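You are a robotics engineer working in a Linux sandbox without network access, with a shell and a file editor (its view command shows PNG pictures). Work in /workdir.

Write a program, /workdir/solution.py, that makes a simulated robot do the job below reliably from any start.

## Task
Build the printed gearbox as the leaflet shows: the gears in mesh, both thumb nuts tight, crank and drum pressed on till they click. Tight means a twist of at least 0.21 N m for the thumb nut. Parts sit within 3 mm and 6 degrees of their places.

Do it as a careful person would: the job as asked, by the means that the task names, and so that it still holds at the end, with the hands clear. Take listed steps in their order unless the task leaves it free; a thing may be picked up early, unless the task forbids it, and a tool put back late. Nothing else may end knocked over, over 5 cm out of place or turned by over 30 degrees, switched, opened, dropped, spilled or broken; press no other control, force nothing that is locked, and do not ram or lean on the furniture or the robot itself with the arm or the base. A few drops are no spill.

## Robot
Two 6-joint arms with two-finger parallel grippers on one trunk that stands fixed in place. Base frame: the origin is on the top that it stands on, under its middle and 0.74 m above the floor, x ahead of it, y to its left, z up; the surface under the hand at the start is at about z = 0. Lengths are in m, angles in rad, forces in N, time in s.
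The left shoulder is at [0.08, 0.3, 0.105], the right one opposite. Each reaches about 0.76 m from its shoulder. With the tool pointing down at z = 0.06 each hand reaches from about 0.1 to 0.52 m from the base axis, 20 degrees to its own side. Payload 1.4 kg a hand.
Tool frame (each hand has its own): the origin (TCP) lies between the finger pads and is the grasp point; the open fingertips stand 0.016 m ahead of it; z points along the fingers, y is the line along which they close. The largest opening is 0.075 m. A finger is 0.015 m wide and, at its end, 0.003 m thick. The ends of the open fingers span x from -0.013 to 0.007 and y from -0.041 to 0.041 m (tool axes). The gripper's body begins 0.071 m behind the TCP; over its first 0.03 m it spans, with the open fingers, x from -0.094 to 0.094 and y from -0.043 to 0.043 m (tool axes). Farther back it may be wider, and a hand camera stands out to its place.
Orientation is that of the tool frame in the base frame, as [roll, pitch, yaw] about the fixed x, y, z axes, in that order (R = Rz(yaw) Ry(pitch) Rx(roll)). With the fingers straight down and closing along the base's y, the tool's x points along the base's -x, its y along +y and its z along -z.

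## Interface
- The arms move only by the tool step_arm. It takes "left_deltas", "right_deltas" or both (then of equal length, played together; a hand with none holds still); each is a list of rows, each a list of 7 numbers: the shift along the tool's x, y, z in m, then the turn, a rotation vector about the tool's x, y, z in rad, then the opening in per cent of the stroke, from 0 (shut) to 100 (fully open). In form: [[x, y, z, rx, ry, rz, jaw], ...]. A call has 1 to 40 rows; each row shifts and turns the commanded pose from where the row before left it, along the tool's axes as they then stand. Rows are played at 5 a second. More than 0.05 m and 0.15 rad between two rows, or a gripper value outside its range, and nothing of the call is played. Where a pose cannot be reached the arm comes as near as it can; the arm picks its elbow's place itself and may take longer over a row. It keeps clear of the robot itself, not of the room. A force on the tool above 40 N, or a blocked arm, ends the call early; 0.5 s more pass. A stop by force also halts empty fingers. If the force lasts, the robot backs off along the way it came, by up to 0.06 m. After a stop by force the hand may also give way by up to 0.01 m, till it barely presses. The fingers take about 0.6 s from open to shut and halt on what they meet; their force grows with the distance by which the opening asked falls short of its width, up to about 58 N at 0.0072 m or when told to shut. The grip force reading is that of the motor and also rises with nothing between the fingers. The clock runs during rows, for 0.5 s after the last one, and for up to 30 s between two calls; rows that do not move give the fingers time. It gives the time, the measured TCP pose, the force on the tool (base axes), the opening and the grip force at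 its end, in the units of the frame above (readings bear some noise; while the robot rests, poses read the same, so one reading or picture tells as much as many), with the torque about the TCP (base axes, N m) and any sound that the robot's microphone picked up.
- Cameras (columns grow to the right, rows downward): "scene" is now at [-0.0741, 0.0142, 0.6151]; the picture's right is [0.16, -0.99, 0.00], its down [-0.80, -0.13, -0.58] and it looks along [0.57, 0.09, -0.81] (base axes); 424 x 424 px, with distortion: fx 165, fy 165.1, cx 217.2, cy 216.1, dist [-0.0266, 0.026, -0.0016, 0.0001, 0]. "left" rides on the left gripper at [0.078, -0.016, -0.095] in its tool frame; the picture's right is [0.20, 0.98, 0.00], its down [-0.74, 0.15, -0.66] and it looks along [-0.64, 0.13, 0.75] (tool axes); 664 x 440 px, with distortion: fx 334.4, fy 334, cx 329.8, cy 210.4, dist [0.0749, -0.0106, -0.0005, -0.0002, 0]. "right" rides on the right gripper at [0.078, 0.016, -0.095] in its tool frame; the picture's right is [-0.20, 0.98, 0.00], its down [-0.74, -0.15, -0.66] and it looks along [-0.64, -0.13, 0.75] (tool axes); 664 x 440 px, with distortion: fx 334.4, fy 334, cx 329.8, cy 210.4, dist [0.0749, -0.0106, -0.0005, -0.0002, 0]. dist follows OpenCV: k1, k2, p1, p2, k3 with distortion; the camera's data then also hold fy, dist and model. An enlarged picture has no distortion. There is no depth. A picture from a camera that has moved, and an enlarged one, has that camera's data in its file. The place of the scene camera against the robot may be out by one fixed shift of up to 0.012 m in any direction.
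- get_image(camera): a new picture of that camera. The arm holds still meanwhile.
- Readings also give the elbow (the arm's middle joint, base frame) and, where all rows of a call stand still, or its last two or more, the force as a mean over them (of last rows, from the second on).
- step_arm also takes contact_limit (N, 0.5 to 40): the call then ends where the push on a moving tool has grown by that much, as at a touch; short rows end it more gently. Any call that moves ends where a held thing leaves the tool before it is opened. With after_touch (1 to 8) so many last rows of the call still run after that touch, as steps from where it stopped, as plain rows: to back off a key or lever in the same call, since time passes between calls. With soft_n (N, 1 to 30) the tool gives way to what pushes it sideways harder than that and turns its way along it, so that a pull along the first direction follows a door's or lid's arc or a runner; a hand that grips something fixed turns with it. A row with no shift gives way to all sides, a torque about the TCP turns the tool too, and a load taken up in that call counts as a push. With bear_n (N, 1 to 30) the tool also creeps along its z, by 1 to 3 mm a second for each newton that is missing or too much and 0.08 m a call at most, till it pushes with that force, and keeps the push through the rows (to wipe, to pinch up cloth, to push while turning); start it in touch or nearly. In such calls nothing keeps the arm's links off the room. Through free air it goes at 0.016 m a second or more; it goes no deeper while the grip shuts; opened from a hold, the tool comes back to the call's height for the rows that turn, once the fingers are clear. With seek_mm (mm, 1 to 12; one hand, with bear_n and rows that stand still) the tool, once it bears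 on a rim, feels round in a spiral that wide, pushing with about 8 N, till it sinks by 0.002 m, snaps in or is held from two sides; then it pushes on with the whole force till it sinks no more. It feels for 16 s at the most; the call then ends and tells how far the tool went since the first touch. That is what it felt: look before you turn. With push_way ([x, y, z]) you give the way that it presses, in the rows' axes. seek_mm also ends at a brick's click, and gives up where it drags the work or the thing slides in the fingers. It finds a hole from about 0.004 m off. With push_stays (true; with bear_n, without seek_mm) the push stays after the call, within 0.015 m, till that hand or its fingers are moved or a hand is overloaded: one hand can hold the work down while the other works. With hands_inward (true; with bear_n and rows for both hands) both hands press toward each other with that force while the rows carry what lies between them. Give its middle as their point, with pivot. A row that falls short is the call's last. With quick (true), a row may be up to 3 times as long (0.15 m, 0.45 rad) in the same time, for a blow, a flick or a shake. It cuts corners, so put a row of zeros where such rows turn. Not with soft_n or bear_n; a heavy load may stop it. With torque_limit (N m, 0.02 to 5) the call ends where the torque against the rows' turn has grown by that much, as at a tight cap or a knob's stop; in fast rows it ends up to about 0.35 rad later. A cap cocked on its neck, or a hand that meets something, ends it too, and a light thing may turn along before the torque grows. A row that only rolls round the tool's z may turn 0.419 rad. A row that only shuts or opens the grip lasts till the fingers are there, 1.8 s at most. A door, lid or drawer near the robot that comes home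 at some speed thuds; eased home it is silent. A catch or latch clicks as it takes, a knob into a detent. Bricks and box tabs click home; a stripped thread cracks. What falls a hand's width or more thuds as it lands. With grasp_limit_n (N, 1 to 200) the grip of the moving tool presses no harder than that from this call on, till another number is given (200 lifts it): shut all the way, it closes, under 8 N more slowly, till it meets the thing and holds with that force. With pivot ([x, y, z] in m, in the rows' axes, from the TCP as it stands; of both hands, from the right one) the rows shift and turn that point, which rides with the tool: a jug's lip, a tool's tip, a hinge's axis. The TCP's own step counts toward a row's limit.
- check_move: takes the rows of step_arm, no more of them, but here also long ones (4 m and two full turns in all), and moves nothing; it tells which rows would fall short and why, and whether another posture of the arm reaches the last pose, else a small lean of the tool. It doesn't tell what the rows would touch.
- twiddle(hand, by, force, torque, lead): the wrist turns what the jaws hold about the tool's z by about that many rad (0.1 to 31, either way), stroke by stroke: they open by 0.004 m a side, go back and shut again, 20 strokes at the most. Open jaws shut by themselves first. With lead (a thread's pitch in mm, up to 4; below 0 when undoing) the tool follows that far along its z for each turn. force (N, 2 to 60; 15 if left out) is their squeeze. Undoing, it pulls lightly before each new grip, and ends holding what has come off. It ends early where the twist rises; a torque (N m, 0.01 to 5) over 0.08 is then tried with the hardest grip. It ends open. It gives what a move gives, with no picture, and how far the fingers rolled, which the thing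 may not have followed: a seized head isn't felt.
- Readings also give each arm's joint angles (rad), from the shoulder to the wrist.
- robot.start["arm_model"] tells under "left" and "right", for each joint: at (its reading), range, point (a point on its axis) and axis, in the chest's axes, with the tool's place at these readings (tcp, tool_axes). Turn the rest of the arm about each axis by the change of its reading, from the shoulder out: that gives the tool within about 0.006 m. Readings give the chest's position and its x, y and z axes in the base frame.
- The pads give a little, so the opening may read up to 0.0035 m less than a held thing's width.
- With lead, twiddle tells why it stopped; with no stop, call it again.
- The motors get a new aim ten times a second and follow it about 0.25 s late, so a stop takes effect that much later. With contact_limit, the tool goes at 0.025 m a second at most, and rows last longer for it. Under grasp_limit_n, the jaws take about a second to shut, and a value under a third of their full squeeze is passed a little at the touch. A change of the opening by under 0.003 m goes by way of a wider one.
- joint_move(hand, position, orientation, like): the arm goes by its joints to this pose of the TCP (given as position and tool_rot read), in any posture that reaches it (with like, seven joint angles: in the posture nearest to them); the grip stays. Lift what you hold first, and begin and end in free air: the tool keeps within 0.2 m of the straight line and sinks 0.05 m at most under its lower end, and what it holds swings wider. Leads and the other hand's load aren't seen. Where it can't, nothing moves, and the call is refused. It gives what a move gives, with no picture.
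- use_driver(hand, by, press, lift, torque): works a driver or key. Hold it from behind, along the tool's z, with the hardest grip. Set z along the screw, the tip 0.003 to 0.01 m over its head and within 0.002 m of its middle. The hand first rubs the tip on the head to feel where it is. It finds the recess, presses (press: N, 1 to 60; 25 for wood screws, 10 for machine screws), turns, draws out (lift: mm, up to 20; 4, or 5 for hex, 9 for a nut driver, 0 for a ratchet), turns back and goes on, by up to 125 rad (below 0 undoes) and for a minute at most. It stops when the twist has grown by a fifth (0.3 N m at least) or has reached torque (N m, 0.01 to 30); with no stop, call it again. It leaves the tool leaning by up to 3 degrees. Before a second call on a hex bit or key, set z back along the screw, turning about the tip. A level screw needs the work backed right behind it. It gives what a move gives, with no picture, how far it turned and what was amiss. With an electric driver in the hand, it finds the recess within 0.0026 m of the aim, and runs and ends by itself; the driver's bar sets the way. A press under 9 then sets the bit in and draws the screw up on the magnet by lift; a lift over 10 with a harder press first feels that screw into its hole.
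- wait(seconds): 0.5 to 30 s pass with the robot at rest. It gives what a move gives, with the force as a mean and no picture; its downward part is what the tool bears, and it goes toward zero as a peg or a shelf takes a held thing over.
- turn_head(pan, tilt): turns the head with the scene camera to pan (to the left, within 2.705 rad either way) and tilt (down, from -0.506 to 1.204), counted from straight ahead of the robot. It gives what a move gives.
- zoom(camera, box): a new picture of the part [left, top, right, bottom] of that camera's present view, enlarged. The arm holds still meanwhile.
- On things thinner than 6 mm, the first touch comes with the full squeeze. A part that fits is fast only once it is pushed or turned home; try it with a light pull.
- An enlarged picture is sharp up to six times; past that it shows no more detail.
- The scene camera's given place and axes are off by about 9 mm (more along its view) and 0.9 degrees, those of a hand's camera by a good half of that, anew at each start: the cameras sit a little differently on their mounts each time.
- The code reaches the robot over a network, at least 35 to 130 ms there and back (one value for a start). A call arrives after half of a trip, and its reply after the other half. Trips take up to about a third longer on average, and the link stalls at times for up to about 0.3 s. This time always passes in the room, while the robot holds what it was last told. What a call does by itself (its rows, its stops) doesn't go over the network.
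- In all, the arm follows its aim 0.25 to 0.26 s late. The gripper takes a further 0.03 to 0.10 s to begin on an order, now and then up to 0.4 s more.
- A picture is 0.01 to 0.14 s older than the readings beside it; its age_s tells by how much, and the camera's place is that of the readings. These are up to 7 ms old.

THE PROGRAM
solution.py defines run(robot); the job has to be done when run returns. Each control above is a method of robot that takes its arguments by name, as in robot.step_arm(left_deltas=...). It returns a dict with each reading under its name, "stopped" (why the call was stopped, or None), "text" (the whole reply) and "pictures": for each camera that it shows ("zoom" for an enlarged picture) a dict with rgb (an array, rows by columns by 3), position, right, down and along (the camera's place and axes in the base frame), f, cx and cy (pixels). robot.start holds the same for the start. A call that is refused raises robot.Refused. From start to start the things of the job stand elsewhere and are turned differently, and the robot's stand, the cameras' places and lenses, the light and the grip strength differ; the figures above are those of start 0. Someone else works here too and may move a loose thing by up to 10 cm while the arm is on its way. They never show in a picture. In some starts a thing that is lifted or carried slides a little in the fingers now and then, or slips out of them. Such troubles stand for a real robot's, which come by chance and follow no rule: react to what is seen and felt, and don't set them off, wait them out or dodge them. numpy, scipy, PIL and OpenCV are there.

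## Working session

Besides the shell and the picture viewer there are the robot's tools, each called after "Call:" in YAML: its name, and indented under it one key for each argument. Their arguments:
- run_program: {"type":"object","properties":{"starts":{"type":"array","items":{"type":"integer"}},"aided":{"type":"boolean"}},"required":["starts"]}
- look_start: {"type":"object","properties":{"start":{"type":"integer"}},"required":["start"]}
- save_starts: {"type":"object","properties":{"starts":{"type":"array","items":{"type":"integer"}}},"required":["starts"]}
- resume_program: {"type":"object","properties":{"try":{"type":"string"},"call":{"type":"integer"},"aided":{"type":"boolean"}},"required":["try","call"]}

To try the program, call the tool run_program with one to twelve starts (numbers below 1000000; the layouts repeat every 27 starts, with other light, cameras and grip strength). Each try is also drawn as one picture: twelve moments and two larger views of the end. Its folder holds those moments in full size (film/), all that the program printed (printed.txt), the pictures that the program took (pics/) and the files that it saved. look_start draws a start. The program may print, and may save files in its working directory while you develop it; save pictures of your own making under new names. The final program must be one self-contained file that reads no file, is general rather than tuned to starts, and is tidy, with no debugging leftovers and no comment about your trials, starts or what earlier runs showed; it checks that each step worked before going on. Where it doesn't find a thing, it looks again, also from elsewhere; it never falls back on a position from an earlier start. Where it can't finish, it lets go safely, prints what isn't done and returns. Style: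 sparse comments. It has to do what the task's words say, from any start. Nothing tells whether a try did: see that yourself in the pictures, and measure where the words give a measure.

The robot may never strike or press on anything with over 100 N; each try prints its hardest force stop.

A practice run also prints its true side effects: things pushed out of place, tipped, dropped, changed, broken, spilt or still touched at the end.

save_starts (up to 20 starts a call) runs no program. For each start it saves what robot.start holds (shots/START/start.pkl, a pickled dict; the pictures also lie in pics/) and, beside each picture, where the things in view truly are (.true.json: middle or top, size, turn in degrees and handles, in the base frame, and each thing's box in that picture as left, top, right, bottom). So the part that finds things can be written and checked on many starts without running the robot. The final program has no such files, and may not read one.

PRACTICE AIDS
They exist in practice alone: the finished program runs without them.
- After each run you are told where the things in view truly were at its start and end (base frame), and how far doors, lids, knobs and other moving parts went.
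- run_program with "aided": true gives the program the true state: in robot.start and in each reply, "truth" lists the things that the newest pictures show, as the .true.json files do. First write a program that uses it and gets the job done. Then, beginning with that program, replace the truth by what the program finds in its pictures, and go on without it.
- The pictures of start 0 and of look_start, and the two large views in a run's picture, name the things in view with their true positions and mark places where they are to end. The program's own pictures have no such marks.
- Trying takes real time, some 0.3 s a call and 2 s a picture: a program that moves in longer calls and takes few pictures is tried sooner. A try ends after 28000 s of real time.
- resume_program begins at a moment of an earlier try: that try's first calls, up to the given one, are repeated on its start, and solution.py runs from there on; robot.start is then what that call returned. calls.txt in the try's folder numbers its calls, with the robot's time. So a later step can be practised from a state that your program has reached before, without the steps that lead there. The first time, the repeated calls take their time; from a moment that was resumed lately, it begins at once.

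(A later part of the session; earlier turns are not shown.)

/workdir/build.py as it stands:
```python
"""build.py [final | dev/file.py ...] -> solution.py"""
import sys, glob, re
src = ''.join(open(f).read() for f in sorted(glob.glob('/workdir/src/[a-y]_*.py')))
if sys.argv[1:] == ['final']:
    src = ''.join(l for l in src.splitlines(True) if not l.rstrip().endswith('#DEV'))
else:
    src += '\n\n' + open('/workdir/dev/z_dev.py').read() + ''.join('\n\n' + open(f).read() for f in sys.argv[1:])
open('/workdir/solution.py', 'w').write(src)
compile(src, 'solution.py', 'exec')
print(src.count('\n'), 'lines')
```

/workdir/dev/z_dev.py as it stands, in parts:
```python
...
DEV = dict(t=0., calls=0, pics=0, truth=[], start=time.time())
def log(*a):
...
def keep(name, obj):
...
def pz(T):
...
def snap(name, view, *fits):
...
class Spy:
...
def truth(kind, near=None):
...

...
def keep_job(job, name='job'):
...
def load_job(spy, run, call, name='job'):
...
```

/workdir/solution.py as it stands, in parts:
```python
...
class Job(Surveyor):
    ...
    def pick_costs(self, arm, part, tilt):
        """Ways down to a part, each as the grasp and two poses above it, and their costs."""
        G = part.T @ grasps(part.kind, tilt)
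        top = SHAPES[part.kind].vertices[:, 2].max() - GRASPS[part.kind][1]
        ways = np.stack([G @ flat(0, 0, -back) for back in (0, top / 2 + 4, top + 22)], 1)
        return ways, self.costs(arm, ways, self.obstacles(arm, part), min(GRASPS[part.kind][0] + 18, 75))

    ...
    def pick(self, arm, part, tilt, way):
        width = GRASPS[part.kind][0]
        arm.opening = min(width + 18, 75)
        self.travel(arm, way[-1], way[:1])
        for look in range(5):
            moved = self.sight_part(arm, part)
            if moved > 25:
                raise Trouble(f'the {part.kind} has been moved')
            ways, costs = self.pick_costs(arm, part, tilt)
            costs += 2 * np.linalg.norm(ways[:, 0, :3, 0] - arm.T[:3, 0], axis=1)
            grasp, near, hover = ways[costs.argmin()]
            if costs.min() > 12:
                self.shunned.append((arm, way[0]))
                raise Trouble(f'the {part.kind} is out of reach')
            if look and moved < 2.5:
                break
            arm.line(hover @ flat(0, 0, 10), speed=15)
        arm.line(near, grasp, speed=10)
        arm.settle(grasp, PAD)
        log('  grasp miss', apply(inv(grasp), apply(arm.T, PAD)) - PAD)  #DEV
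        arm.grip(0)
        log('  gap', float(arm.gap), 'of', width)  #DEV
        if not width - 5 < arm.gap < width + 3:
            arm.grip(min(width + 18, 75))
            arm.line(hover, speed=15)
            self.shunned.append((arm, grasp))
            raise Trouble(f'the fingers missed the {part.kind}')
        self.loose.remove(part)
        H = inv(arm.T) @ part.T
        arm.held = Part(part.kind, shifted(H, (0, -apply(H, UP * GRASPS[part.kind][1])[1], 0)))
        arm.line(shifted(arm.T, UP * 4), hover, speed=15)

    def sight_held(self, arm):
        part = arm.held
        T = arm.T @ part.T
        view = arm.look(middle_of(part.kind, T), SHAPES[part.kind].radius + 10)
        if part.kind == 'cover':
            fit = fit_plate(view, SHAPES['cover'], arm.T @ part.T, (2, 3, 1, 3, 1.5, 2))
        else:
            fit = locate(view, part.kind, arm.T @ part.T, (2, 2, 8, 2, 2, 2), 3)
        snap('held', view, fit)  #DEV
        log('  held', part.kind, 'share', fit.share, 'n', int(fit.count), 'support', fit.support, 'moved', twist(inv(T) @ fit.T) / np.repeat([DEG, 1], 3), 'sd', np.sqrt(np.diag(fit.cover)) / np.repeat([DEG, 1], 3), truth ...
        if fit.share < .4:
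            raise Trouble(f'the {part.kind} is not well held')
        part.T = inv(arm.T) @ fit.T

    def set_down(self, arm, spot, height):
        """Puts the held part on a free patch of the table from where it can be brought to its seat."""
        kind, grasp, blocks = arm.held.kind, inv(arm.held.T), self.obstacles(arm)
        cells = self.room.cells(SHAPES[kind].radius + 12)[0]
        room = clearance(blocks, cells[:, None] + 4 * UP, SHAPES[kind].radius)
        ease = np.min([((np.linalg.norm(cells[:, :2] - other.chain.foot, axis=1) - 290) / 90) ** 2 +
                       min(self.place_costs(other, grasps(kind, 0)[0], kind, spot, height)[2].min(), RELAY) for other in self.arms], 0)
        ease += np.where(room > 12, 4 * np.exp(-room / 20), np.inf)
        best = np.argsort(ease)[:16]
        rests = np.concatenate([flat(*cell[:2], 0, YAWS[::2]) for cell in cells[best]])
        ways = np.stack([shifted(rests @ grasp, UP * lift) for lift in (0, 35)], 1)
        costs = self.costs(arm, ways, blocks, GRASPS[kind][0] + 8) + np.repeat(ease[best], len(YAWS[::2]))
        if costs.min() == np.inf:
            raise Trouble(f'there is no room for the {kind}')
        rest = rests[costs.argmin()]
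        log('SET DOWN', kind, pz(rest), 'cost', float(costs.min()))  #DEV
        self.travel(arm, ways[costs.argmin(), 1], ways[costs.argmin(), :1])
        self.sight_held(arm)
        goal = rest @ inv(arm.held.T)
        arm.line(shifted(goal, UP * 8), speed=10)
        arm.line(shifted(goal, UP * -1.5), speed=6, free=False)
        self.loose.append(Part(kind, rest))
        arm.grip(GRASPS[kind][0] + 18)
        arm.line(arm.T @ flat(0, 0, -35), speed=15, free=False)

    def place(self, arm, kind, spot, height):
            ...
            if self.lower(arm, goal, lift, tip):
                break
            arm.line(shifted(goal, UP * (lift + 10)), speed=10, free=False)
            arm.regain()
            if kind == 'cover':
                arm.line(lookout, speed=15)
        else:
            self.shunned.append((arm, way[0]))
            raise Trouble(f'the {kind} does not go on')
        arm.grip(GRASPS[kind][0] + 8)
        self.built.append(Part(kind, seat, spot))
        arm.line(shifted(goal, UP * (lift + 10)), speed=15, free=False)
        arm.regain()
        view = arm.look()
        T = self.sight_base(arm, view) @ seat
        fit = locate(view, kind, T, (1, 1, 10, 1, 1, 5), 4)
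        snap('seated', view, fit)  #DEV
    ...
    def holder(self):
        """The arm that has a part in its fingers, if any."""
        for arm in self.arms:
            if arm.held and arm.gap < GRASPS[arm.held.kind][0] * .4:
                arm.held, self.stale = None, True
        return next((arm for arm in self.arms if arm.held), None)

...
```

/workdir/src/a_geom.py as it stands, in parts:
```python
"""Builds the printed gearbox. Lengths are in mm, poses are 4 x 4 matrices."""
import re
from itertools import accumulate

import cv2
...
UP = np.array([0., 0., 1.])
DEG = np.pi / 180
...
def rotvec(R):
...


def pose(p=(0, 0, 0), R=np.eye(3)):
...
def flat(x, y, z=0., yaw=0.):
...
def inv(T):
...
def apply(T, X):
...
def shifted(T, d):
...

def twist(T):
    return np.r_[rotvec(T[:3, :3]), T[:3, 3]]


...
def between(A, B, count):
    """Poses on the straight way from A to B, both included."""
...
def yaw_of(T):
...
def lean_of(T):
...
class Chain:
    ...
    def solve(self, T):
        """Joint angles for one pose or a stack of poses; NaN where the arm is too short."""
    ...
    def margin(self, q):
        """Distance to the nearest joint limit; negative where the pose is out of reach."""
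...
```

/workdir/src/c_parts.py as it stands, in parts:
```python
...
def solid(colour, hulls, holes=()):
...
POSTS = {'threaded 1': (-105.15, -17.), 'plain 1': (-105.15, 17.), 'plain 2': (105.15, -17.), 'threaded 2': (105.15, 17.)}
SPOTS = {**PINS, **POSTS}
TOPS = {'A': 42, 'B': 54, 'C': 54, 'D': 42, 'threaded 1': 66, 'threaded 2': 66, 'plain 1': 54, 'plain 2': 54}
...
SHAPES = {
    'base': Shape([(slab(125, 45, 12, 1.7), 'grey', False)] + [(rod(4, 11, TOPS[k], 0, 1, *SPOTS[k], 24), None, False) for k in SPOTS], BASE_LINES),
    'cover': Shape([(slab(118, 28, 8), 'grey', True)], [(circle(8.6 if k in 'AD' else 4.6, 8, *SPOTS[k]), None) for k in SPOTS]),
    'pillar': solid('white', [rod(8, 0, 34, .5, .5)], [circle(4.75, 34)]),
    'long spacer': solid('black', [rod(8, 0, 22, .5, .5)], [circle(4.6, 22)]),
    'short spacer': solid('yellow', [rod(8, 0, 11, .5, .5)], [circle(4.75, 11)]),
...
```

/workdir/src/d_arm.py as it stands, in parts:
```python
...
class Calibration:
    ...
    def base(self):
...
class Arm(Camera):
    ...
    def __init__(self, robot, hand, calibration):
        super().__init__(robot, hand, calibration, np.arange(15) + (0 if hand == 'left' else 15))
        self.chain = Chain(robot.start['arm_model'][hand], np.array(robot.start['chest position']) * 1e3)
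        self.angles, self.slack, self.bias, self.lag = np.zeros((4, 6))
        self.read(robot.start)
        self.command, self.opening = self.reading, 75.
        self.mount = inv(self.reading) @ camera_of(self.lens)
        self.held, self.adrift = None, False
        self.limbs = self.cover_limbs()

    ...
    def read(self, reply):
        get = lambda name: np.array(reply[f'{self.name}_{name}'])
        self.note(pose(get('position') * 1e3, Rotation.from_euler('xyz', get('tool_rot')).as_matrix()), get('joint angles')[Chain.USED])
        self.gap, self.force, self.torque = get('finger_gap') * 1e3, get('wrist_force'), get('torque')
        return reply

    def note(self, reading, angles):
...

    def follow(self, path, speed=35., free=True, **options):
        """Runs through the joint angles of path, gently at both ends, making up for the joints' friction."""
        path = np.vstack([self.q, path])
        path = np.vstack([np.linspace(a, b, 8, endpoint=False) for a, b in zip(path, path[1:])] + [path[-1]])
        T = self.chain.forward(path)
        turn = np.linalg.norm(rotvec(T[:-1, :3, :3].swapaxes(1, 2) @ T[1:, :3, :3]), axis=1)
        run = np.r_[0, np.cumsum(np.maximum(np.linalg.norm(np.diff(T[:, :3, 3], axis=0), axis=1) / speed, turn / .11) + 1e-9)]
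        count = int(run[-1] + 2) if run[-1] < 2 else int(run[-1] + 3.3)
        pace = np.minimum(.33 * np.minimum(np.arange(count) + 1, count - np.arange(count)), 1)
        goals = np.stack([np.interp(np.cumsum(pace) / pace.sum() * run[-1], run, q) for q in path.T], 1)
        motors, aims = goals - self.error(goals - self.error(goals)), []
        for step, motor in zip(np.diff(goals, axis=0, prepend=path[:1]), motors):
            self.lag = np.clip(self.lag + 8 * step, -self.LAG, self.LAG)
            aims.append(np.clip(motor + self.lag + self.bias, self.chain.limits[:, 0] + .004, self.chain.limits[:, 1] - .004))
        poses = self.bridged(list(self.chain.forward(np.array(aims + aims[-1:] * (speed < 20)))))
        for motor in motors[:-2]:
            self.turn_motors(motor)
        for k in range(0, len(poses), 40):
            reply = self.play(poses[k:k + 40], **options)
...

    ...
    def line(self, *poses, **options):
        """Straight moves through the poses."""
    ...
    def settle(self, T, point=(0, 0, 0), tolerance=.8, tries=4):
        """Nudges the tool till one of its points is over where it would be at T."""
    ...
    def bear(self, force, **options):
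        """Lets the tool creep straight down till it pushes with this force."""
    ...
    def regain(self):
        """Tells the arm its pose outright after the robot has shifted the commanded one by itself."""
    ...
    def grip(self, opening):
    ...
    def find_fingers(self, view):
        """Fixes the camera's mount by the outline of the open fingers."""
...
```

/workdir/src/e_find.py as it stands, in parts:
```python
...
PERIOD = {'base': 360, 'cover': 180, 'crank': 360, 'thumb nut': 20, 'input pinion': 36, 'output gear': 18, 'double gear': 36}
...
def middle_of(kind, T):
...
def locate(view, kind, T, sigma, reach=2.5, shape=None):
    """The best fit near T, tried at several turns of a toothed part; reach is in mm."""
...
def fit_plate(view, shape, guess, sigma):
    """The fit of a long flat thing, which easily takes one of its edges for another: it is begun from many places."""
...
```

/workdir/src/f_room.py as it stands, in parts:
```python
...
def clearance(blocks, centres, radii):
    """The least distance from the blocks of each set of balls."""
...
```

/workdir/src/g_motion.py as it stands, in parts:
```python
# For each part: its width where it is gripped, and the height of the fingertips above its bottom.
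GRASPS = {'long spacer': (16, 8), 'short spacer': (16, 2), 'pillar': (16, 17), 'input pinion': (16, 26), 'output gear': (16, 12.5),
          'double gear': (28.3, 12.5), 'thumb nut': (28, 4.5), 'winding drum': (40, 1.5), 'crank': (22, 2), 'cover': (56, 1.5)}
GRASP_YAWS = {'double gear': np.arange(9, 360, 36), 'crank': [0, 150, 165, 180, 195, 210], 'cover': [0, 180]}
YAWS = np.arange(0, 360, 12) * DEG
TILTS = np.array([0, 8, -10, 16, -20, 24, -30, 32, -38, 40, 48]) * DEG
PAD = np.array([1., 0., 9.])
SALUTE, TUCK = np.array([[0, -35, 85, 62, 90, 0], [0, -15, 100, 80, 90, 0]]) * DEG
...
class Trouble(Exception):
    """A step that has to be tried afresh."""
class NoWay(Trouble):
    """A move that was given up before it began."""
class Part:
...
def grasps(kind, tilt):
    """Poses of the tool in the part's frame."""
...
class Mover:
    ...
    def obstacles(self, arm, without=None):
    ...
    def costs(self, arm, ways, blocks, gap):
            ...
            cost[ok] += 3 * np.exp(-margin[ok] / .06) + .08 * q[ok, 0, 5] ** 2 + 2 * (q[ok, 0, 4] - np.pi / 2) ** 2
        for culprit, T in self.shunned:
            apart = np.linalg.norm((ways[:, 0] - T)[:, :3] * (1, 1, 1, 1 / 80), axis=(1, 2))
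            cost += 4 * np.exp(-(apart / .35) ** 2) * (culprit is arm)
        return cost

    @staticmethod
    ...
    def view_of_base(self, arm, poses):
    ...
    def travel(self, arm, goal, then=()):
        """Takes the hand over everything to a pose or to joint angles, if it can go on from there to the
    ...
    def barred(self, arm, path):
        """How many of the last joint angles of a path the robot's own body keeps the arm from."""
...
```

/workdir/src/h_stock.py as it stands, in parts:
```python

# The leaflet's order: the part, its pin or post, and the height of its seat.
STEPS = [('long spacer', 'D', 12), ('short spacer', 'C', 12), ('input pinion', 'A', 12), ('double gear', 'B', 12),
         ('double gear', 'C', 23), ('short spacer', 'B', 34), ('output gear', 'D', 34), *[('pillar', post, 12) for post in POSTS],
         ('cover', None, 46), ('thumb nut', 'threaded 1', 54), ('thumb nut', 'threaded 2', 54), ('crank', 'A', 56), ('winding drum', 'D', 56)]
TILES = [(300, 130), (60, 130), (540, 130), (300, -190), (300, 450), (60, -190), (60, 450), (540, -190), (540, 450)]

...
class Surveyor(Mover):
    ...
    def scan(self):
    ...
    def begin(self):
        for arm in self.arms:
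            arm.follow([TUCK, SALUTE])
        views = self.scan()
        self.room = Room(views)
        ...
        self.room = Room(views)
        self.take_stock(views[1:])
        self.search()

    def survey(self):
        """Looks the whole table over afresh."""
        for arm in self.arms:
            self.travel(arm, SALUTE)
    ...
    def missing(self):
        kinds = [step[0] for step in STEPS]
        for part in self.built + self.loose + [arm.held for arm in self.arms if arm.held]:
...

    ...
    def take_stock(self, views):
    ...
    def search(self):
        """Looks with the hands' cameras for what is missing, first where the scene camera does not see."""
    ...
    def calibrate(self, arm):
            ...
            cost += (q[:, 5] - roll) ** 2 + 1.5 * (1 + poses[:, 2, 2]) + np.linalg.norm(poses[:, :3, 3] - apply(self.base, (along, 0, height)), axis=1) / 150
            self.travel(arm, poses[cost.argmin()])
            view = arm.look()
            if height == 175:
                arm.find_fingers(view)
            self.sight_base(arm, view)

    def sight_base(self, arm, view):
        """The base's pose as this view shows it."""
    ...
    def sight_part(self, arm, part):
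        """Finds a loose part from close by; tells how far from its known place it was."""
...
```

```bash
cd /workdir && cp -r src /tmp/src_ctx5 && python3 - <<'EOF'
import re
def sub(f, a, b):
    s = open(f).read(); assert s.count(a) == 1, (f, a, s.count(a)); open(f, 'w').write(s.replace(a, b))
sub('src/a_geom.py', "import re\n", "import re\nfrom collections import namedtuple\n")
sub('src/a_geom.py', "def twist(T):", '''def spun(T, centre, angle):
    """T turned clockwise, as seen from above, about the upright through centre."""
    return flat(*centre, -np.asarray(angle)) @ pose(-centre) @ T


def twist(T):''')
sub('src/d_arm.py', "self.angles, self.slack, self.bias, self.lag = np.zeros((4, 6))\n", "self.angles, self.slack, self.bias, self.lag = np.zeros((4, 6))\n        self.held, self.adrift, self.heard = None, False, ''\n")
sub('src/d_arm.py', "        self.held, self.adrift = None, False\n", "")
sub('src/d_arm.py', "get('wrist_force'), get('torque')\n", "get('wrist_force'), get('torque')\n        self.heard += ''.join(re.findall('heard: .*', reply['text']))\n")
sub('src/d_arm.py', "speed=35., free=True, **options):", "speed=35., spin=.11, free=True, **options):")
sub('src/d_arm.py', "turn / .11)", "turn / spin)")
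sub('src/h_stock.py', """STEPS = [('long spacer', 'D', 12), ('short spacer', 'C', 12), ('input pinion', 'A', 12), ('double gear', 'B', 12),
         ('double gear', 'C', 23), ('short spacer', 'B', 34), ('output gear', 'D', 34), *[('pillar', post, 12) for post in POSTS],
         ('cover', None, 46), ('thumb nut', 'threaded 1', 54), ('thumb nut', 'threaded 2', 54), ('crank', 'A', 56), ('winding drum', 'D', 56)]
""", """Step = namedtuple('Step', 'kind spot height')
STEPS = [Step(*step) for step in (
    ('long spacer', 'D', 12), ('short spacer', 'C', 12), ('input pinion', 'A', 12), ('double gear', 'B', 12),
    ('double gear', 'C', 23), ('short spacer', 'B', 34), ('output gear', 'D', 34), *[('pillar', post, 12) for post in POSTS],
    ('cover', 'posts', 46), ('thumb nut', 'threaded 1', 61), ('thumb nut', 'threaded 2', 61), ('crank', 'A', 58), ('winding drum', 'D', 58))]
""")
sub('src/h_stock.py', "# The leaflet's order: the part, its pin or post, and the height of its seat.", "# The leaflet's order: the part, its pin or post, and the height of its seat (for a nut, where its thread takes).")
sub('src/h_stock.py', """            arm.follow([TUCK, SALUTE])
""", """            if self.room:
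                self.travel(arm, SALUTE)
            else:
                arm.follow([TUCK, SALUTE])
""")
sub('src/h_stock.py', """        self.take_stock(views[1:])
        self.search()

    def survey""", """        self.take_stock(views[1:])
        self.stale = False
        self.search()
        return True

    def survey""")
sub('src/h_stock.py', """            self.travel(arm, poses[cost.argmin()])
            view = arm.look()
            if height == 175:
                arm.find_fingers(view)
            self.sight_base(arm, view)
""", """            self.travel(arm, poses[(cost + self.aversion(arm, poses)).argmin()])
            view = arm.look()
            if height == 175:
                arm.find_fingers(view)
            try:
                self.sight_base(arm, view)
            except Trouble:
                self.shunned.append((arm, arm.T))
                raise
""")
sub('src/h_stock.py', "kinds = [step[0] for step in STEPS]", "kinds = [step.kind for step in STEPS]")
sub('src/g_motion.py', """        for culprit, T in self.shunned:
            apart = np.linalg.norm((ways[:, 0] - T)[:, :3] * (1, 1, 1, 1 / 80), axis=(1, 2))
            cost += 4 * np.exp(-(apart / .35) ** 2) * (culprit is arm)
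        return cost
""", """        return cost + self.aversion(arm, ways[:, 0])

    def aversion(self, arm, poses):
        \"\"\"A cost for being near a pose from which something has failed.\"\"\"
        apart = [np.linalg.norm((poses - T)[:, :3] * (1, 1, 1, 1 / 80), axis=(1, 2)) for culprit, T in self.shunned if culprit is arm]
        return sum(4 * np.exp(-(a / .35) ** 2) for a in apart)
""")
EOF
cat > src/i_job.py <<'EOF'


WHEELS, PINION_PHASE = ('double gear', 'output gear'), {'input pinion': 0., 'double gear': 9 * DEG}
SNAPPING = ('crank', 'winding drum')
RELAY = 5.


def lift_of(step):
    """How far above its seat a part first meets what it goes on."""
    return (68 if step.kind in ('cover', *SNAPPING) else TOPS[step.spot]) - step.height


class Picker(Surveyor):
    """Takes parts from the table."""

    def seat_poses(self, step):
        spins = {'cover': np.array([0, np.pi]), 'crank': np.zeros(1)}.get(step.kind, YAWS)
        if step.kind in WHEELS:
            # A gap of the wheel has to face a tooth of the pinion that drives it.
            driver = [part for part in self.built if part.kind in PINION_PHASE][-1]
            spins = (9 + 18 * np.arange(20)) * DEG - (yaw_of(driver.T) + PINION_PHASE[driver.kind]) / 2
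        return self.base @ flat(*SPOTS.get(step.spot, (0, 0)), step.height, spins)

    def pick_costs(self, arm, part, tilt):
        """Ways down to a part, each as the grasp and two poses above it, and their costs."""
        G = part.T @ grasps(part.kind, tilt)
        top = SHAPES[part.kind].vertices[:, 2].max() - GRASPS[part.kind][1]
        ways = np.stack([G @ flat(0, 0, -back) for back in (0, top / 2 + 4, top + 22)], 1)
        return ways, self.costs(arm, ways, self.obstacles(arm, part), min(GRASPS[part.kind][0] + 18, 75))

    def place_costs(self, arm, grasp, step):
        seats, lift = self.seat_poses(step), lift_of(step) + 11
        ways = np.stack([shifted(seats @ grasp, UP * up) for up in (3.5, lift / 2, lift)], 1)
        cost = self.costs(arm, ways, self.obstacles(arm), GRASPS[step.kind][0] + 8) + 2 * (1 - self.view_of_base(arm, ways[:, 2])) ** 2
        return seats, ways, cost + np.exp((np.arccos(-grasp[2, 2]) / DEG - 26) / 4)

    def onward(self, arm, step, tilt):
        """What it costs to bring a part to its seat in each grasp, at worst by way of the table."""
        tried = grasps(step.kind, tilt)[:None if step.kind == 'crank' else 1]
        return np.minimum([self.place_costs(arm, grasp, step)[2].min() for grasp in tried], RELAY) + 5 * tilt ** 2

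    def plan(self, parts, step, onward):
        """The cost, arm, part, tilt and way of the easiest pick; onward keeps what has been worked out."""
        best = np.inf,
        for tilt in TILTS:
            for arm in self.arms * int(5 * tilt ** 2 < best[0]):
                if (arm, tilt) not in onward:
                    onward[arm, tilt] = self.onward(arm, step, tilt)
                for part in parts * int(onward[arm, tilt].min() < best[0]):
                    ways, costs = self.pick_costs(arm, part, tilt)
                    costs += onward[arm, tilt]
                    best = min(best, (costs.min(), arm, part, tilt, ways[costs.argmin()]), key=lambda plan: plan[0])
        return best

    def fetch(self, step):
        """Picks up the part that is easiest to bring to its seat; gives the arm that holds it."""
        onward = {}
        best = self.plan([part for part in self.loose if part.kind == step.kind], step, onward)
        if best[0] == np.inf:
            self.stale = True
            raise Trouble(f'no {step.kind} is in reach')
        _, arm, part, tilt, way = best
        log('STEP', *step[:2], arm.name, 'cost', float(best[0]), 'tilt', tilt / DEG, pz(part.T))  #DEV
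        self.pick(arm, part, tilt, way, onward[arm, tilt])
        return arm

    def pick(self, arm, part, tilt, way, onward):
        width = GRASPS[part.kind][0]
        arm.opening = min(width + 18, 75)
        self.travel(arm, way[-1], way[:1])
        for look in range(5):
            moved = self.sight_part(arm, part)
            if moved > 25:
                raise Trouble(f'the {part.kind} has been moved')
            ways, costs = self.pick_costs(arm, part, tilt)
            costs += onward - onward.min() + 2 * np.linalg.norm(ways[:, 0, :3, 0] - arm.T[:3, 0], axis=1)
            grasp, near, hover = ways[costs.argmin()]
            if costs.min() > 12:
                self.shunned.append((arm, way[0]))
                raise Trouble(f'the {part.kind} is out of reach')
            if look and moved < 2.5:
                break
            arm.line(hover @ flat(0, 0, 10), speed=15)
        arm.line(near, grasp, speed=10)
        arm.settle(grasp, PAD)
        log('  grasp miss', apply(inv(grasp), apply(arm.T, PAD)) - PAD)  #DEV
        arm.grip(0)
        log('  gap', float(arm.gap), 'of', width)  #DEV
        if not width - 5 < arm.gap < width + 3:
            arm.grip(min(width + 18, 75))
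            arm.line(hover, speed=15)
            self.shunned.append((arm, grasp))
            raise Trouble(f'the fingers missed the {part.kind}')
        self.loose.remove(part)
        H = inv(arm.T) @ part.T
        arm.held = Part(part.kind, shifted(H, (0, -apply(H, UP * GRASPS[part.kind][1])[1], 0)))
        arm.line(shifted(arm.T, UP * 4), hover, speed=15)

    def sight_held(self, arm):
        part = arm.held
        T = arm.T @ part.T
        view = arm.look(middle_of(part.kind, T), SHAPES[part.kind].radius + 10)
        if part.kind == 'cover':
            fit = fit_plate(view, SHAPES['cover'], arm.T @ part.T, (2, 3, 1, 3, 1.5, 2))
        else:
            fit = locate(view, part.kind, arm.T @ part.T, (2, 2, 8, 2, 2, 2), 3)
        snap('held', view, fit)  #DEV
        log('  held', part.kind, 'share', fit.share, 'n', int(fit.count), 'support', fit.support, 'moved', twist(inv(T) @ fit.T) / np.repeat([DEG, 1], 3), 'lean', lean_of(fit.T) / DEG, truth(part.kind, middle_of(part.kind, fit.T)))  #DEV
        if fit.share < .4:
            raise Trouble(f'the {part.kind} is not well held')
        part.T = inv(arm.T) @ fit.T

    def set_down(self, arm, step):
        """Puts the held part on a free patch of the table from where it can be brought to its seat."""
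        kind, grasp, blocks = arm.held.kind, inv(arm.held.T), self.obstacles(arm)
        cells = self.room.cells(SHAPES[kind].radius + 12)[0]
        room = clearance(blocks, cells[:, None] + 4 * UP, SHAPES[kind].radius)
        ease = np.min([((np.linalg.norm(cells[:, :2] - other.chain.foot, axis=1) - 290) / 90) ** 2 + self.onward(other, step, 0).min() for other in self.arms], 0)
        ease += np.where(room > 12, 4 * np.exp(-room / 20), np.inf)
        best = np.argsort(ease)[:24]
        rests = np.concatenate([flat(*cell[:2], 0, YAWS[::2]) for cell in cells[best]])
        ways = np.stack([shifted(rests @ grasp, UP * lift) for lift in (0, 35)], 1)
        costs = self.costs(arm, ways, blocks, GRASPS[kind][0] + 8) + np.repeat(ease[best], len(YAWS[::2]))
        if costs.min() == np.inf:
            raise Trouble(f'there is no room for the {kind}')
        onward = {}
        k = min(np.argsort(costs)[:30], key=lambda k: costs[k] + min(self.plan([Part(kind, rests[k])], step, onward)[0], 20))
        log('SET DOWN', kind, pz(rests[k]), 'cost', float(costs[k]))  #DEV
        self.travel(arm, ways[k, 1], ways[k, :1])
        self.sight_held(arm)
        goal = rests[k] @ inv(arm.held.T)
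        arm.line(shifted(goal, UP * 8), speed=10)
        arm.line(shifted(goal, UP * -1.5), speed=6, free=False)
        self.loose.append(Part(kind, rests[k]))
        arm.grip(GRASPS[kind][0] + 18)
        arm.line(arm.T @ flat(0, 0, -35), speed=15, free=False)

    def holder(self):
        """The arm that has a part in its fingers, if any."""
        for arm in self.arms:
            if arm.held and arm.gap < GRASPS[arm.held.kind][0] * .4:
                arm.held, self.stale = None, True
        return next((arm for arm in self.arms if arm.held), None)
EOF
cat > src/j_build.py <<'EOF'


class Job(Picker):
    """Puts the parts on the base."""

    def place(self, arm, step):
        kind, lift = step.kind, lift_of(step)
        seats, ways, costs = self.place_costs(arm, inv(arm.held.T), step)
        if costs.min() > RELAY + 1:
            return self.set_down(arm, step)
        seat, way = inv(self.base) @ seats[costs.argmin()], ways[costs.argmin()]
        lookout = way[2]
        if kind == 'cover':
            sides = np.array([[shifted(way[2], self.base[:3, 1] * side)] for side in (-60, 60)])
            lookout = sides[self.costs(arm, sides, self.obstacles(arm), None).argmin(), 0]
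        self.travel(arm, lookout, way[:1])
        for attempt in range(3):
            self.sight_held(arm)
            goal = self.sight_base(arm, arm.look()) @ seat @ inv(arm.held.T)
            tip = arm.held.T[:3, 3]
            arm.line(shifted(goal, UP * (lift + 6)), speed=10)
            arm.line(shifted(goal, UP * (lift + 2.5)), speed=10)
            arm.settle(shifted(goal, UP * (lift + 2.5)), tip, .7, 3)
            log('  over', apply(arm.T, tip) - apply(goal, tip), rotvec(arm.T[:3, :3] @ goal[:3, :3].T) / DEG)  #DEV
            if DEV.get('aided'): arm.look(); log('  true', truth(kind, middle_of(kind, arm.T @ arm.held.T)), truth('base', middle_of('base', goal @ arm.held.T @ inv(seat))))  #DEV
            if self.lower(arm, goal, lift):
                break
            arm.line(shifted(goal, UP * (lift + 10)), speed=10, free=False)
            arm.regain()
            if kind == 'cover':
                arm.line(lookout, speed=15)
        else:
            self.shunned.append((arm, way[0]))
            raise Trouble(f'the {kind} does not go on')
        arm.grip(GRASPS[kind][0] + 8)
        self.built.append(Part(kind, seat, step.spot))
        arm.line(shifted(goal, UP * (lift + 10)), speed=15, free=False)
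        arm.regain()
        self.sight_seated(arm, self.built[-1])

    def sight_seated(self, arm, part):
        view = arm.look()
        T = self.sight_base(arm, view) @ part.T
        shape = solid(None, SHAPES['pillar'].hulls, [SHAPES['pillar'].outlines[0][0]]) if part.kind == 'pillar' else None
        fit = locate(view, part.kind, T, (1, 1, 10, 1, 1, 5), 4, shape)
        snap('seated', view, fit)  #DEV
        log('  seated', part.kind, 'share', fit.share, 'n', int(fit.count), 'off', twist(inv(T) @ fit.T) / np.repeat([DEG, 1], 3), truth(part.kind, middle_of(part.kind, T)))  #DEV
        if PERIOD.get(part.kind) and fit.share > .4:
            part.T = part.T @ flat(0, 0, 0, yaw_of(inv(T) @ fit.T))
        return (inv(T) @ fit.T)[2, 3]

    def lower(self, arm, goal, lift):
        """Lets the held part down from just over its pin. Where it catches, it is twisted, and then the hole is felt for."""
        kind, tip = arm.held.kind, arm.held.T[:3, 3]
        seat, is_nut = apply(goal, tip), kind == 'thumb nut'
        above = lambda: (apply(arm.T, tip) - seat)[2]
        arm.heard = ''
        for level in [*np.linspace(lift - 6.5, 0, int(lift / 16) + 2)[:-1][lift > 9:None if lift > 9 else 0], -2.5][::1] if False else [*np.arange(lift - 6.5, 3, -13), -2.5]:
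            if above() < level + 2:
                continue
            aim = shifted(goal, UP * level)
            stuck = lambda: above() > max(level + 2.2, 0 if is_nut else 2.2)
            arm.line(aim, speed=6, free=False)
            log('  lower', float(level), apply(arm.T, tip) - seat, 'F', arm.force)  #DEV
            if kind != 'cover' and (is_nut or stuck()):
                swings = spun(aim, seat, np.array([-8, 8, 0] if kind in WHEELS else [-20, 20, 0]) * DEG)
                arm.line(*swings[arm.margin(arm.chain.solve(swings)) > .02], aim, speed=6, free=False)
                log('  twisted', apply(arm.T, tip) - seat, 'F', arm.force)  #DEV
            if stuck():
                arm.bear(8, seek_mm=4)
                log('  seek', apply(arm.T, tip) - seat, 'F', arm.force)  #DEV
                break
        if above() > (1.2 if is_nut else 2.5):
            return False
        for depth in (5, 8, 11) * (kind in SNAPPING):
            if not re.search('snap|click', arm.heard):
                arm.line(shifted(goal, -UP * depth), speed=6, free=False)
                log('  press', depth, apply(arm.T, tip) - seat, 'F', arm.force)  #DEV
        return True

    def strokes(self, arm, nut, tilt):
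        """The longest run of grasps, clockwise round a nut, that this arm can pass through, and its cost."""
        seat = self.base @ flat(*SPOTS[nut.spot], 55)
        G = spun(seat @ grasps(nut.kind, tilt)[0], seat[:3, 3], np.arange(120) * 6 * DEG)
        costs = np.tile(self.costs(arm, np.stack([G[:60], shifted(G[:60], UP * 28)], 1), self.obstacles(arm, nut), 38), 2)
        run = max(np.split(np.arange(120), np.nonzero(costs > 2.5)[0]), key=len)[1:41]
        return (costs[run].mean() + 5 * tilt ** 2 + (12 / len(run)) ** 2 if len(run) > 8 else np.inf), arm, G[run]

    def tighten(self, nut):
        """Screws a nut down stroke by stroke till it is tight."""
        cost, arm, arc = min((self.strokes(arm, nut, tilt) for tilt in TILTS[:8] for arm in self.arms), key=lambda plan: plan[0])
        if cost == np.inf:
            raise Trouble('the thumb nut is out of reach')
        log('TIGHTEN', nut.spot, arm.name, 'cost', float(cost), 'arc', 6 * len(arc), 'tilt', np.arccos(-arc[0, 2, 2]) / DEG)  #DEV
        middle = len(arc) // 2
        arm.opening = 40
        self.travel(arm, shifted(arc[middle], UP * 28), arc[middle:middle + 1])
        arc = self.sight_base(arm, arm.look()) @ inv(self.base) @ arc
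        arm.line(shifted(arc[middle], UP * 2.5), speed=10)
        first, last = (self.barred(arm, arm.chain.solve(half)) for half in (arc[middle::-1], arc[middle:]))
        arc, at = arc[first:len(arc) - last], middle - first
        if len(arc) < 9:
            self.shunned.append((arm, arm.T))
            raise NoWay('the thumb nut cannot be turned from here')
        idle, turned = [], 0
        while turned < 9 * 360:
            arm.line(*shifted(arc[at::-1], UP * 2.5), spin=.145)
            arm.grip(0)
            if not 23 < arm.gap < 31:
                arm.grip(40)
                raise Trouble('the fingers missed the thumb nut')
            try:
                arm.line(*shifted(arc[1:-3], UP * np.linspace(2, 0, len(arc) - 4)[:, None]), spin=.13, free=False, torque_limit=.16)
                idle.append(arm.torque[2])
                at, tight = len(arc) - 4, False
            except Stopped:
                at = np.linalg.norm((arc - arm.T)[:, :3, :3], axis=(1, 2)).argmin()
                at, tight = self.snug(arm, arc, at, max(.45, np.median(idle or 0) + .35))
            turned += 6 * at
            log('  stroke', int(turned), 'Tz %.2f' % arm.torque[2], 'F', arm.force, 'miss', apply(arm.T, PAD) - apply(arc[at], PAD), 'gap', float(arm.gap))  #DEV
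            arm.grip(38)
            if tight:
                break
        arm.line(shifted(arm.T, UP * 28), speed=15, free=False)
        arm.regain()
        nut.T = flat(*SPOTS[nut.spot], 54)
        if self.sight_seated(arm, nut) > 3 or not tight:
            raise Trouble('the thumb nut does not screw down')
        return True

    @staticmethod
    def snug(arm, arc, at, torque):
        """Turns on by small steps till the twist is there; tells where it ended and whether it is."""
        for at in range(at + 1, min(at + 9, len(arc))):
            for T in between(arc[at - 1], arc[at], 3)[1:]:
                arm.line(T, speed=6, free=False)
                log('  snug', 'Tz %.2f' % arm.torque[2])  #DEV
                if arm.torque[2] > torque:
                    return at, True
        return at, False

    def mount(self, step):
        arm = self.holder()
        if self.stale:
            self.survey()
        if len(self.built) <= STEPS.index(step):
            self.place(arm or self.fetch(step), step)
        return len(self.built) > STEPS.index(step)

    @staticmethod
    def persist(attempt, *arguments):
        """Repeats an attempt till it has worked."""
        reason, patience = 'it cannot be brought there', 40
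        while patience > 0:
            try:
                patience -= 1
                if attempt(*arguments):
                    return
                patience -= 6
            except (Trouble, Stopped) as trouble:
                reason, patience = trouble, patience - (0 if isinstance(trouble, NoWay) else 4)
                log('TROUBLE', repr(trouble))  #DEV
        raise Trouble(reason)
EOF
python3 - <<'EOF'
f='/workdir/src/j_build.py'; s=open(f).read()
a=s.index("        for level in [*np.linspace(lift - 6.5"); b=s.index("\n",a)
s=s[:a]+"        for level in [*np.arange(lift - 6.5, 3, -13), -2.5]:"+s[b:]
open(f,'w').write(s)
EOF
cat > dev/x7.py <<'EOF'
def run(robot):
    job = Job(Spy(robot))
    DEV['aided'] = bool(DEV['truth'])
    try:
        job.persist(job.begin)
        keep_job(job)
        for step in STEPS:
            job.persist(job.mount, step)
            if step.kind == 'thumb nut':
                job.persist(job.tighten, job.built[-1])
            keep_job(job)
        for arm in job.arms: job.travel(arm, SALUTE)
        log('DONE')
    except Exception:
        log(traceback.format_exc())
    job.scan()
    keep('moves', DEV['moves'])
    log('real', time.time() - DEV['start'])
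EOF
sed -i "s/extra = \[l for l in r\['text'\].split('\\\\n') if l and not l.startswith((/extra = [l for l in r['text'].split('\\\\n') if l and not l.startswith(('stopped in', /" dev/z_dev.py; grep -n "extra = " dev/z_dev.py; python3 build.py dev/x7.py
cat > /tmp/c.py <<'EOF'
import sys; sys.path.insert(0,'/workdir/dev')
from lib import *
job=load_job('024_start7',356)
for a in job.arms: a.heard=''
for step in STEPS[12:]:
    t=time.time(); b=job.plan([p for p in job.loose if p.kind==step.kind],step,{}); print(step,b[0],b[1].name,b[3]/DEG,time.time()-t)
for sp in ('threaded 1','threaded 2'):
    nut=Part('thumb nut',flat(*SPOTS[sp],61),sp); job.built.append(nut); t=time.time()
    print([(a.name,round(tilt/DEG),round(c,2),len(arc)*6) for tilt in TILTS[:8] for a in job.arms for c,_,arc in [job.strokes(a,nut,tilt)]],time.time()-t)
EOF
python3 /tmp/c.py
```

```text
38:            extra = [l for l in r['text'].split('\n') if l and not l.startswith(('stopped in', 't:', 'left_', 'right_', 'chest', 'head', 'left joints allow', 'right joints allow', 'stops so far'))]
1755 lines
Step(kind='thumb nut', spot='threaded 1', height=61) 0.9740385194796213 left 16.0 0.8543221950531006
Step(kind='thumb nut', spot='threaded 2', height=61) 0.6748119828148593 right 8.0 0.6159241199493408
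Step(kind='crank', spot='A', height=58) 2.038615536046569 left -10.0 0.7908632755279541
Step(kind='winding drum', spot='D', height=58) 1.5464567376193965 left 0.0 0.7344658374786377
[('left', 0, np.float64(2.17), 234), ('right', 0, inf, 0), ('left', 8, np.float64(2.27), 222), ('right', 8, inf, 0), ('left', -10, np.float64(2.44), 240), ('right', -10, inf, 0), ('left', 16, np.float64(2.68), 204), ('right', 16, inf, 0), ('left', -20, np.float64(4.17), 66), ('right', -20, inf, 0), ('left', 24, np.float64(3.39), 126), ('right', 24, inf, 0), ('left', -30, inf, 0), ('right', -30, inf, 0), ('left', 32, np.float64(4.62), 78), ('right', 32, np.float64(4.53), 84)] 0.6988387107849121
[('left', 0, inf, 0), ('right', 0, inf, 12), ('left', 8, inf, 0), ('right', 8, np.float64(2.62), 126), ('left', -10, inf, 18), ('right', -10, inf, 30), ('left', 16, np.float64(2.85), 132), ('right', 16, np.float64(2.87), 126), ('left', -20, inf, 12), ('right', -20, inf, 18), ('left', 24, np.float64(3.44), 126), ('right', 24, np.float64(3.49), 114), ('left', -30, inf, 0), ('right', -30, inf, 0), ('left', 32, np.float64(4.55), 84), ('right', 32, np.float64(4.46), 90)] 0.7652475833892822/workdir/src/i_job.py:35: RuntimeWarning: invalid value encountered in arccos
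  return seats, ways, cost + np.exp((np.arccos(-grasp[2, 2]) / DEG - 26) / 4)
```

```bash
cd /workdir && python3 - <<'EOF'
def sub(f, a, b):
    s = open(f).read(); assert s.count(a) == 1, (f, a, s.count(a)); open(f, 'w').write(s.replace(a, b))
sub('src/i_job.py', "np.exp((np.arccos(-grasp[2, 2]) / DEG - 26) / 4)", "np.exp((lean_of(-grasp) / DEG - 26) / 4)")
sub('src/j_build.py', "np.nonzero(costs > 2.5)[0]", "np.nonzero(costs > costs.min() + 2)[0]")
sub('src/j_build.py', "np.arccos(-arc[0, 2, 2]) / DEG", "lean_of(-arc[0]) / DEG")
EOF
cat > dev/x15.py <<'EOF'
def run(robot):
    job = load_job(Spy(robot), '024_start7', 356)
    for a in job.arms: a.heard = ''; a.read(robot.start)
    DEV['aided'] = True
    try:
        for step in STEPS[12:]:
            job.persist(job.mount, step)
            if step.kind == 'thumb nut':
                job.persist(job.tighten, job.built[-1])
            keep_job(job)
        for arm in job.arms: job.travel(arm, SALUTE)
        log('DONE')
    except Exception:
        log(traceback.format_exc())
    log('real', time.time() - DEV['start'])
EOF
python3 build.py dev/x15.py
```

```text
1752 lines
```

Call:
resume_program:
  try: "024_start7"
  call: 356
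  aided: true

```text
start 7: the program ran to its end; ended at 1322 s after 447 calls; force stops 0; side effects: none; picture: runs/029_start7/film.png
truly, at the start (base frame, m): gearbox base middle [0.334, 0.058, 0.033], turned -88.0 degrees; pillar middle [0.164, -0.028, 0.017], turned 106.0 degrees; pillar middle [0.191, -0.132, 0.017], turned 108.0 degrees; pillar middle [0.387, -0.307, 0.017], turned -79.0 degrees; pillar middle [0.422, -0.288, 0.017], turned 174.0 degrees; short spacer middle [0.446, -0.241, 0.006], turned 68.0 degrees; short spacer middle [0.505, -0.15, 0.006], turned -2.0 degrees; long spacer middle [0.443, -0.104, 0.011], turned -162.0 degrees; double gear middle [0.215, 0.123, 0.011], turned -81.0 degrees; double gear middle [0.281, 0.256, 0.011], turned 166.0 degrees; input pinion middle [0.201, 0.048, 0.028], turned 120.0 degrees; output gear middle [0.427, 0.251, 0.017], turned -172.0 degrees; gearbox cover middle [0.456, 0.061, 0.004], turned -94.0 degrees; thumb nut middle [0.234, -0.161, 0.007], turned 0.0 degrees; thumb nut middle [0.376, -0.135, 0.007], turned -57.0 degrees; crank middle [0.357, 0.249, 0.015], turned -119.0 degrees
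truly, at the end (base frame, m): gearbox base middle [0.334, 0.058, 0.033], turned -88.0 degrees; pillar middle [0.314, 0.162, 0.029], turned 113.0 degrees; pillar middle [0.191, -0.132, 0.017], turned 108.0 degrees; pillar middle [0.387, -0.307, 0.017], turned -79.0 degrees; pillar middle [0.412, -0.248, 0.017], turned -176.0 degrees; double gear middle [0.334, 0.077, 0.023], turned -95.0 degrees; double gear middle [0.335, 0.039, 0.034], turned 94.0 degrees; input pinion middle [0.332, 0.115, 0.04], turned 103.0 degrees; output gear middle [0.336, 0.001, 0.051], turned -105.0 degrees; gearbox cover middle [0.335, 0.057, 0.049], turned -88.0 degrees; thumb nut middle [0.314, 0.162, 0.061], turned 7.0 degrees; thumb nut middle [0.355, -0.047, 0.059], turned 57.0 degrees; crank middle [0.333, 0.102, 0.073], turned -88.0 degrees; winding drum middle [0.336, 0.001, 0.067], turned 101.0 degrees; new hot end middle [0.305, -0.33, 0.007], turned -90.0 degrees; print head stand middle [0.315, -0.475, 0.026], turned -90.0 degrees
```

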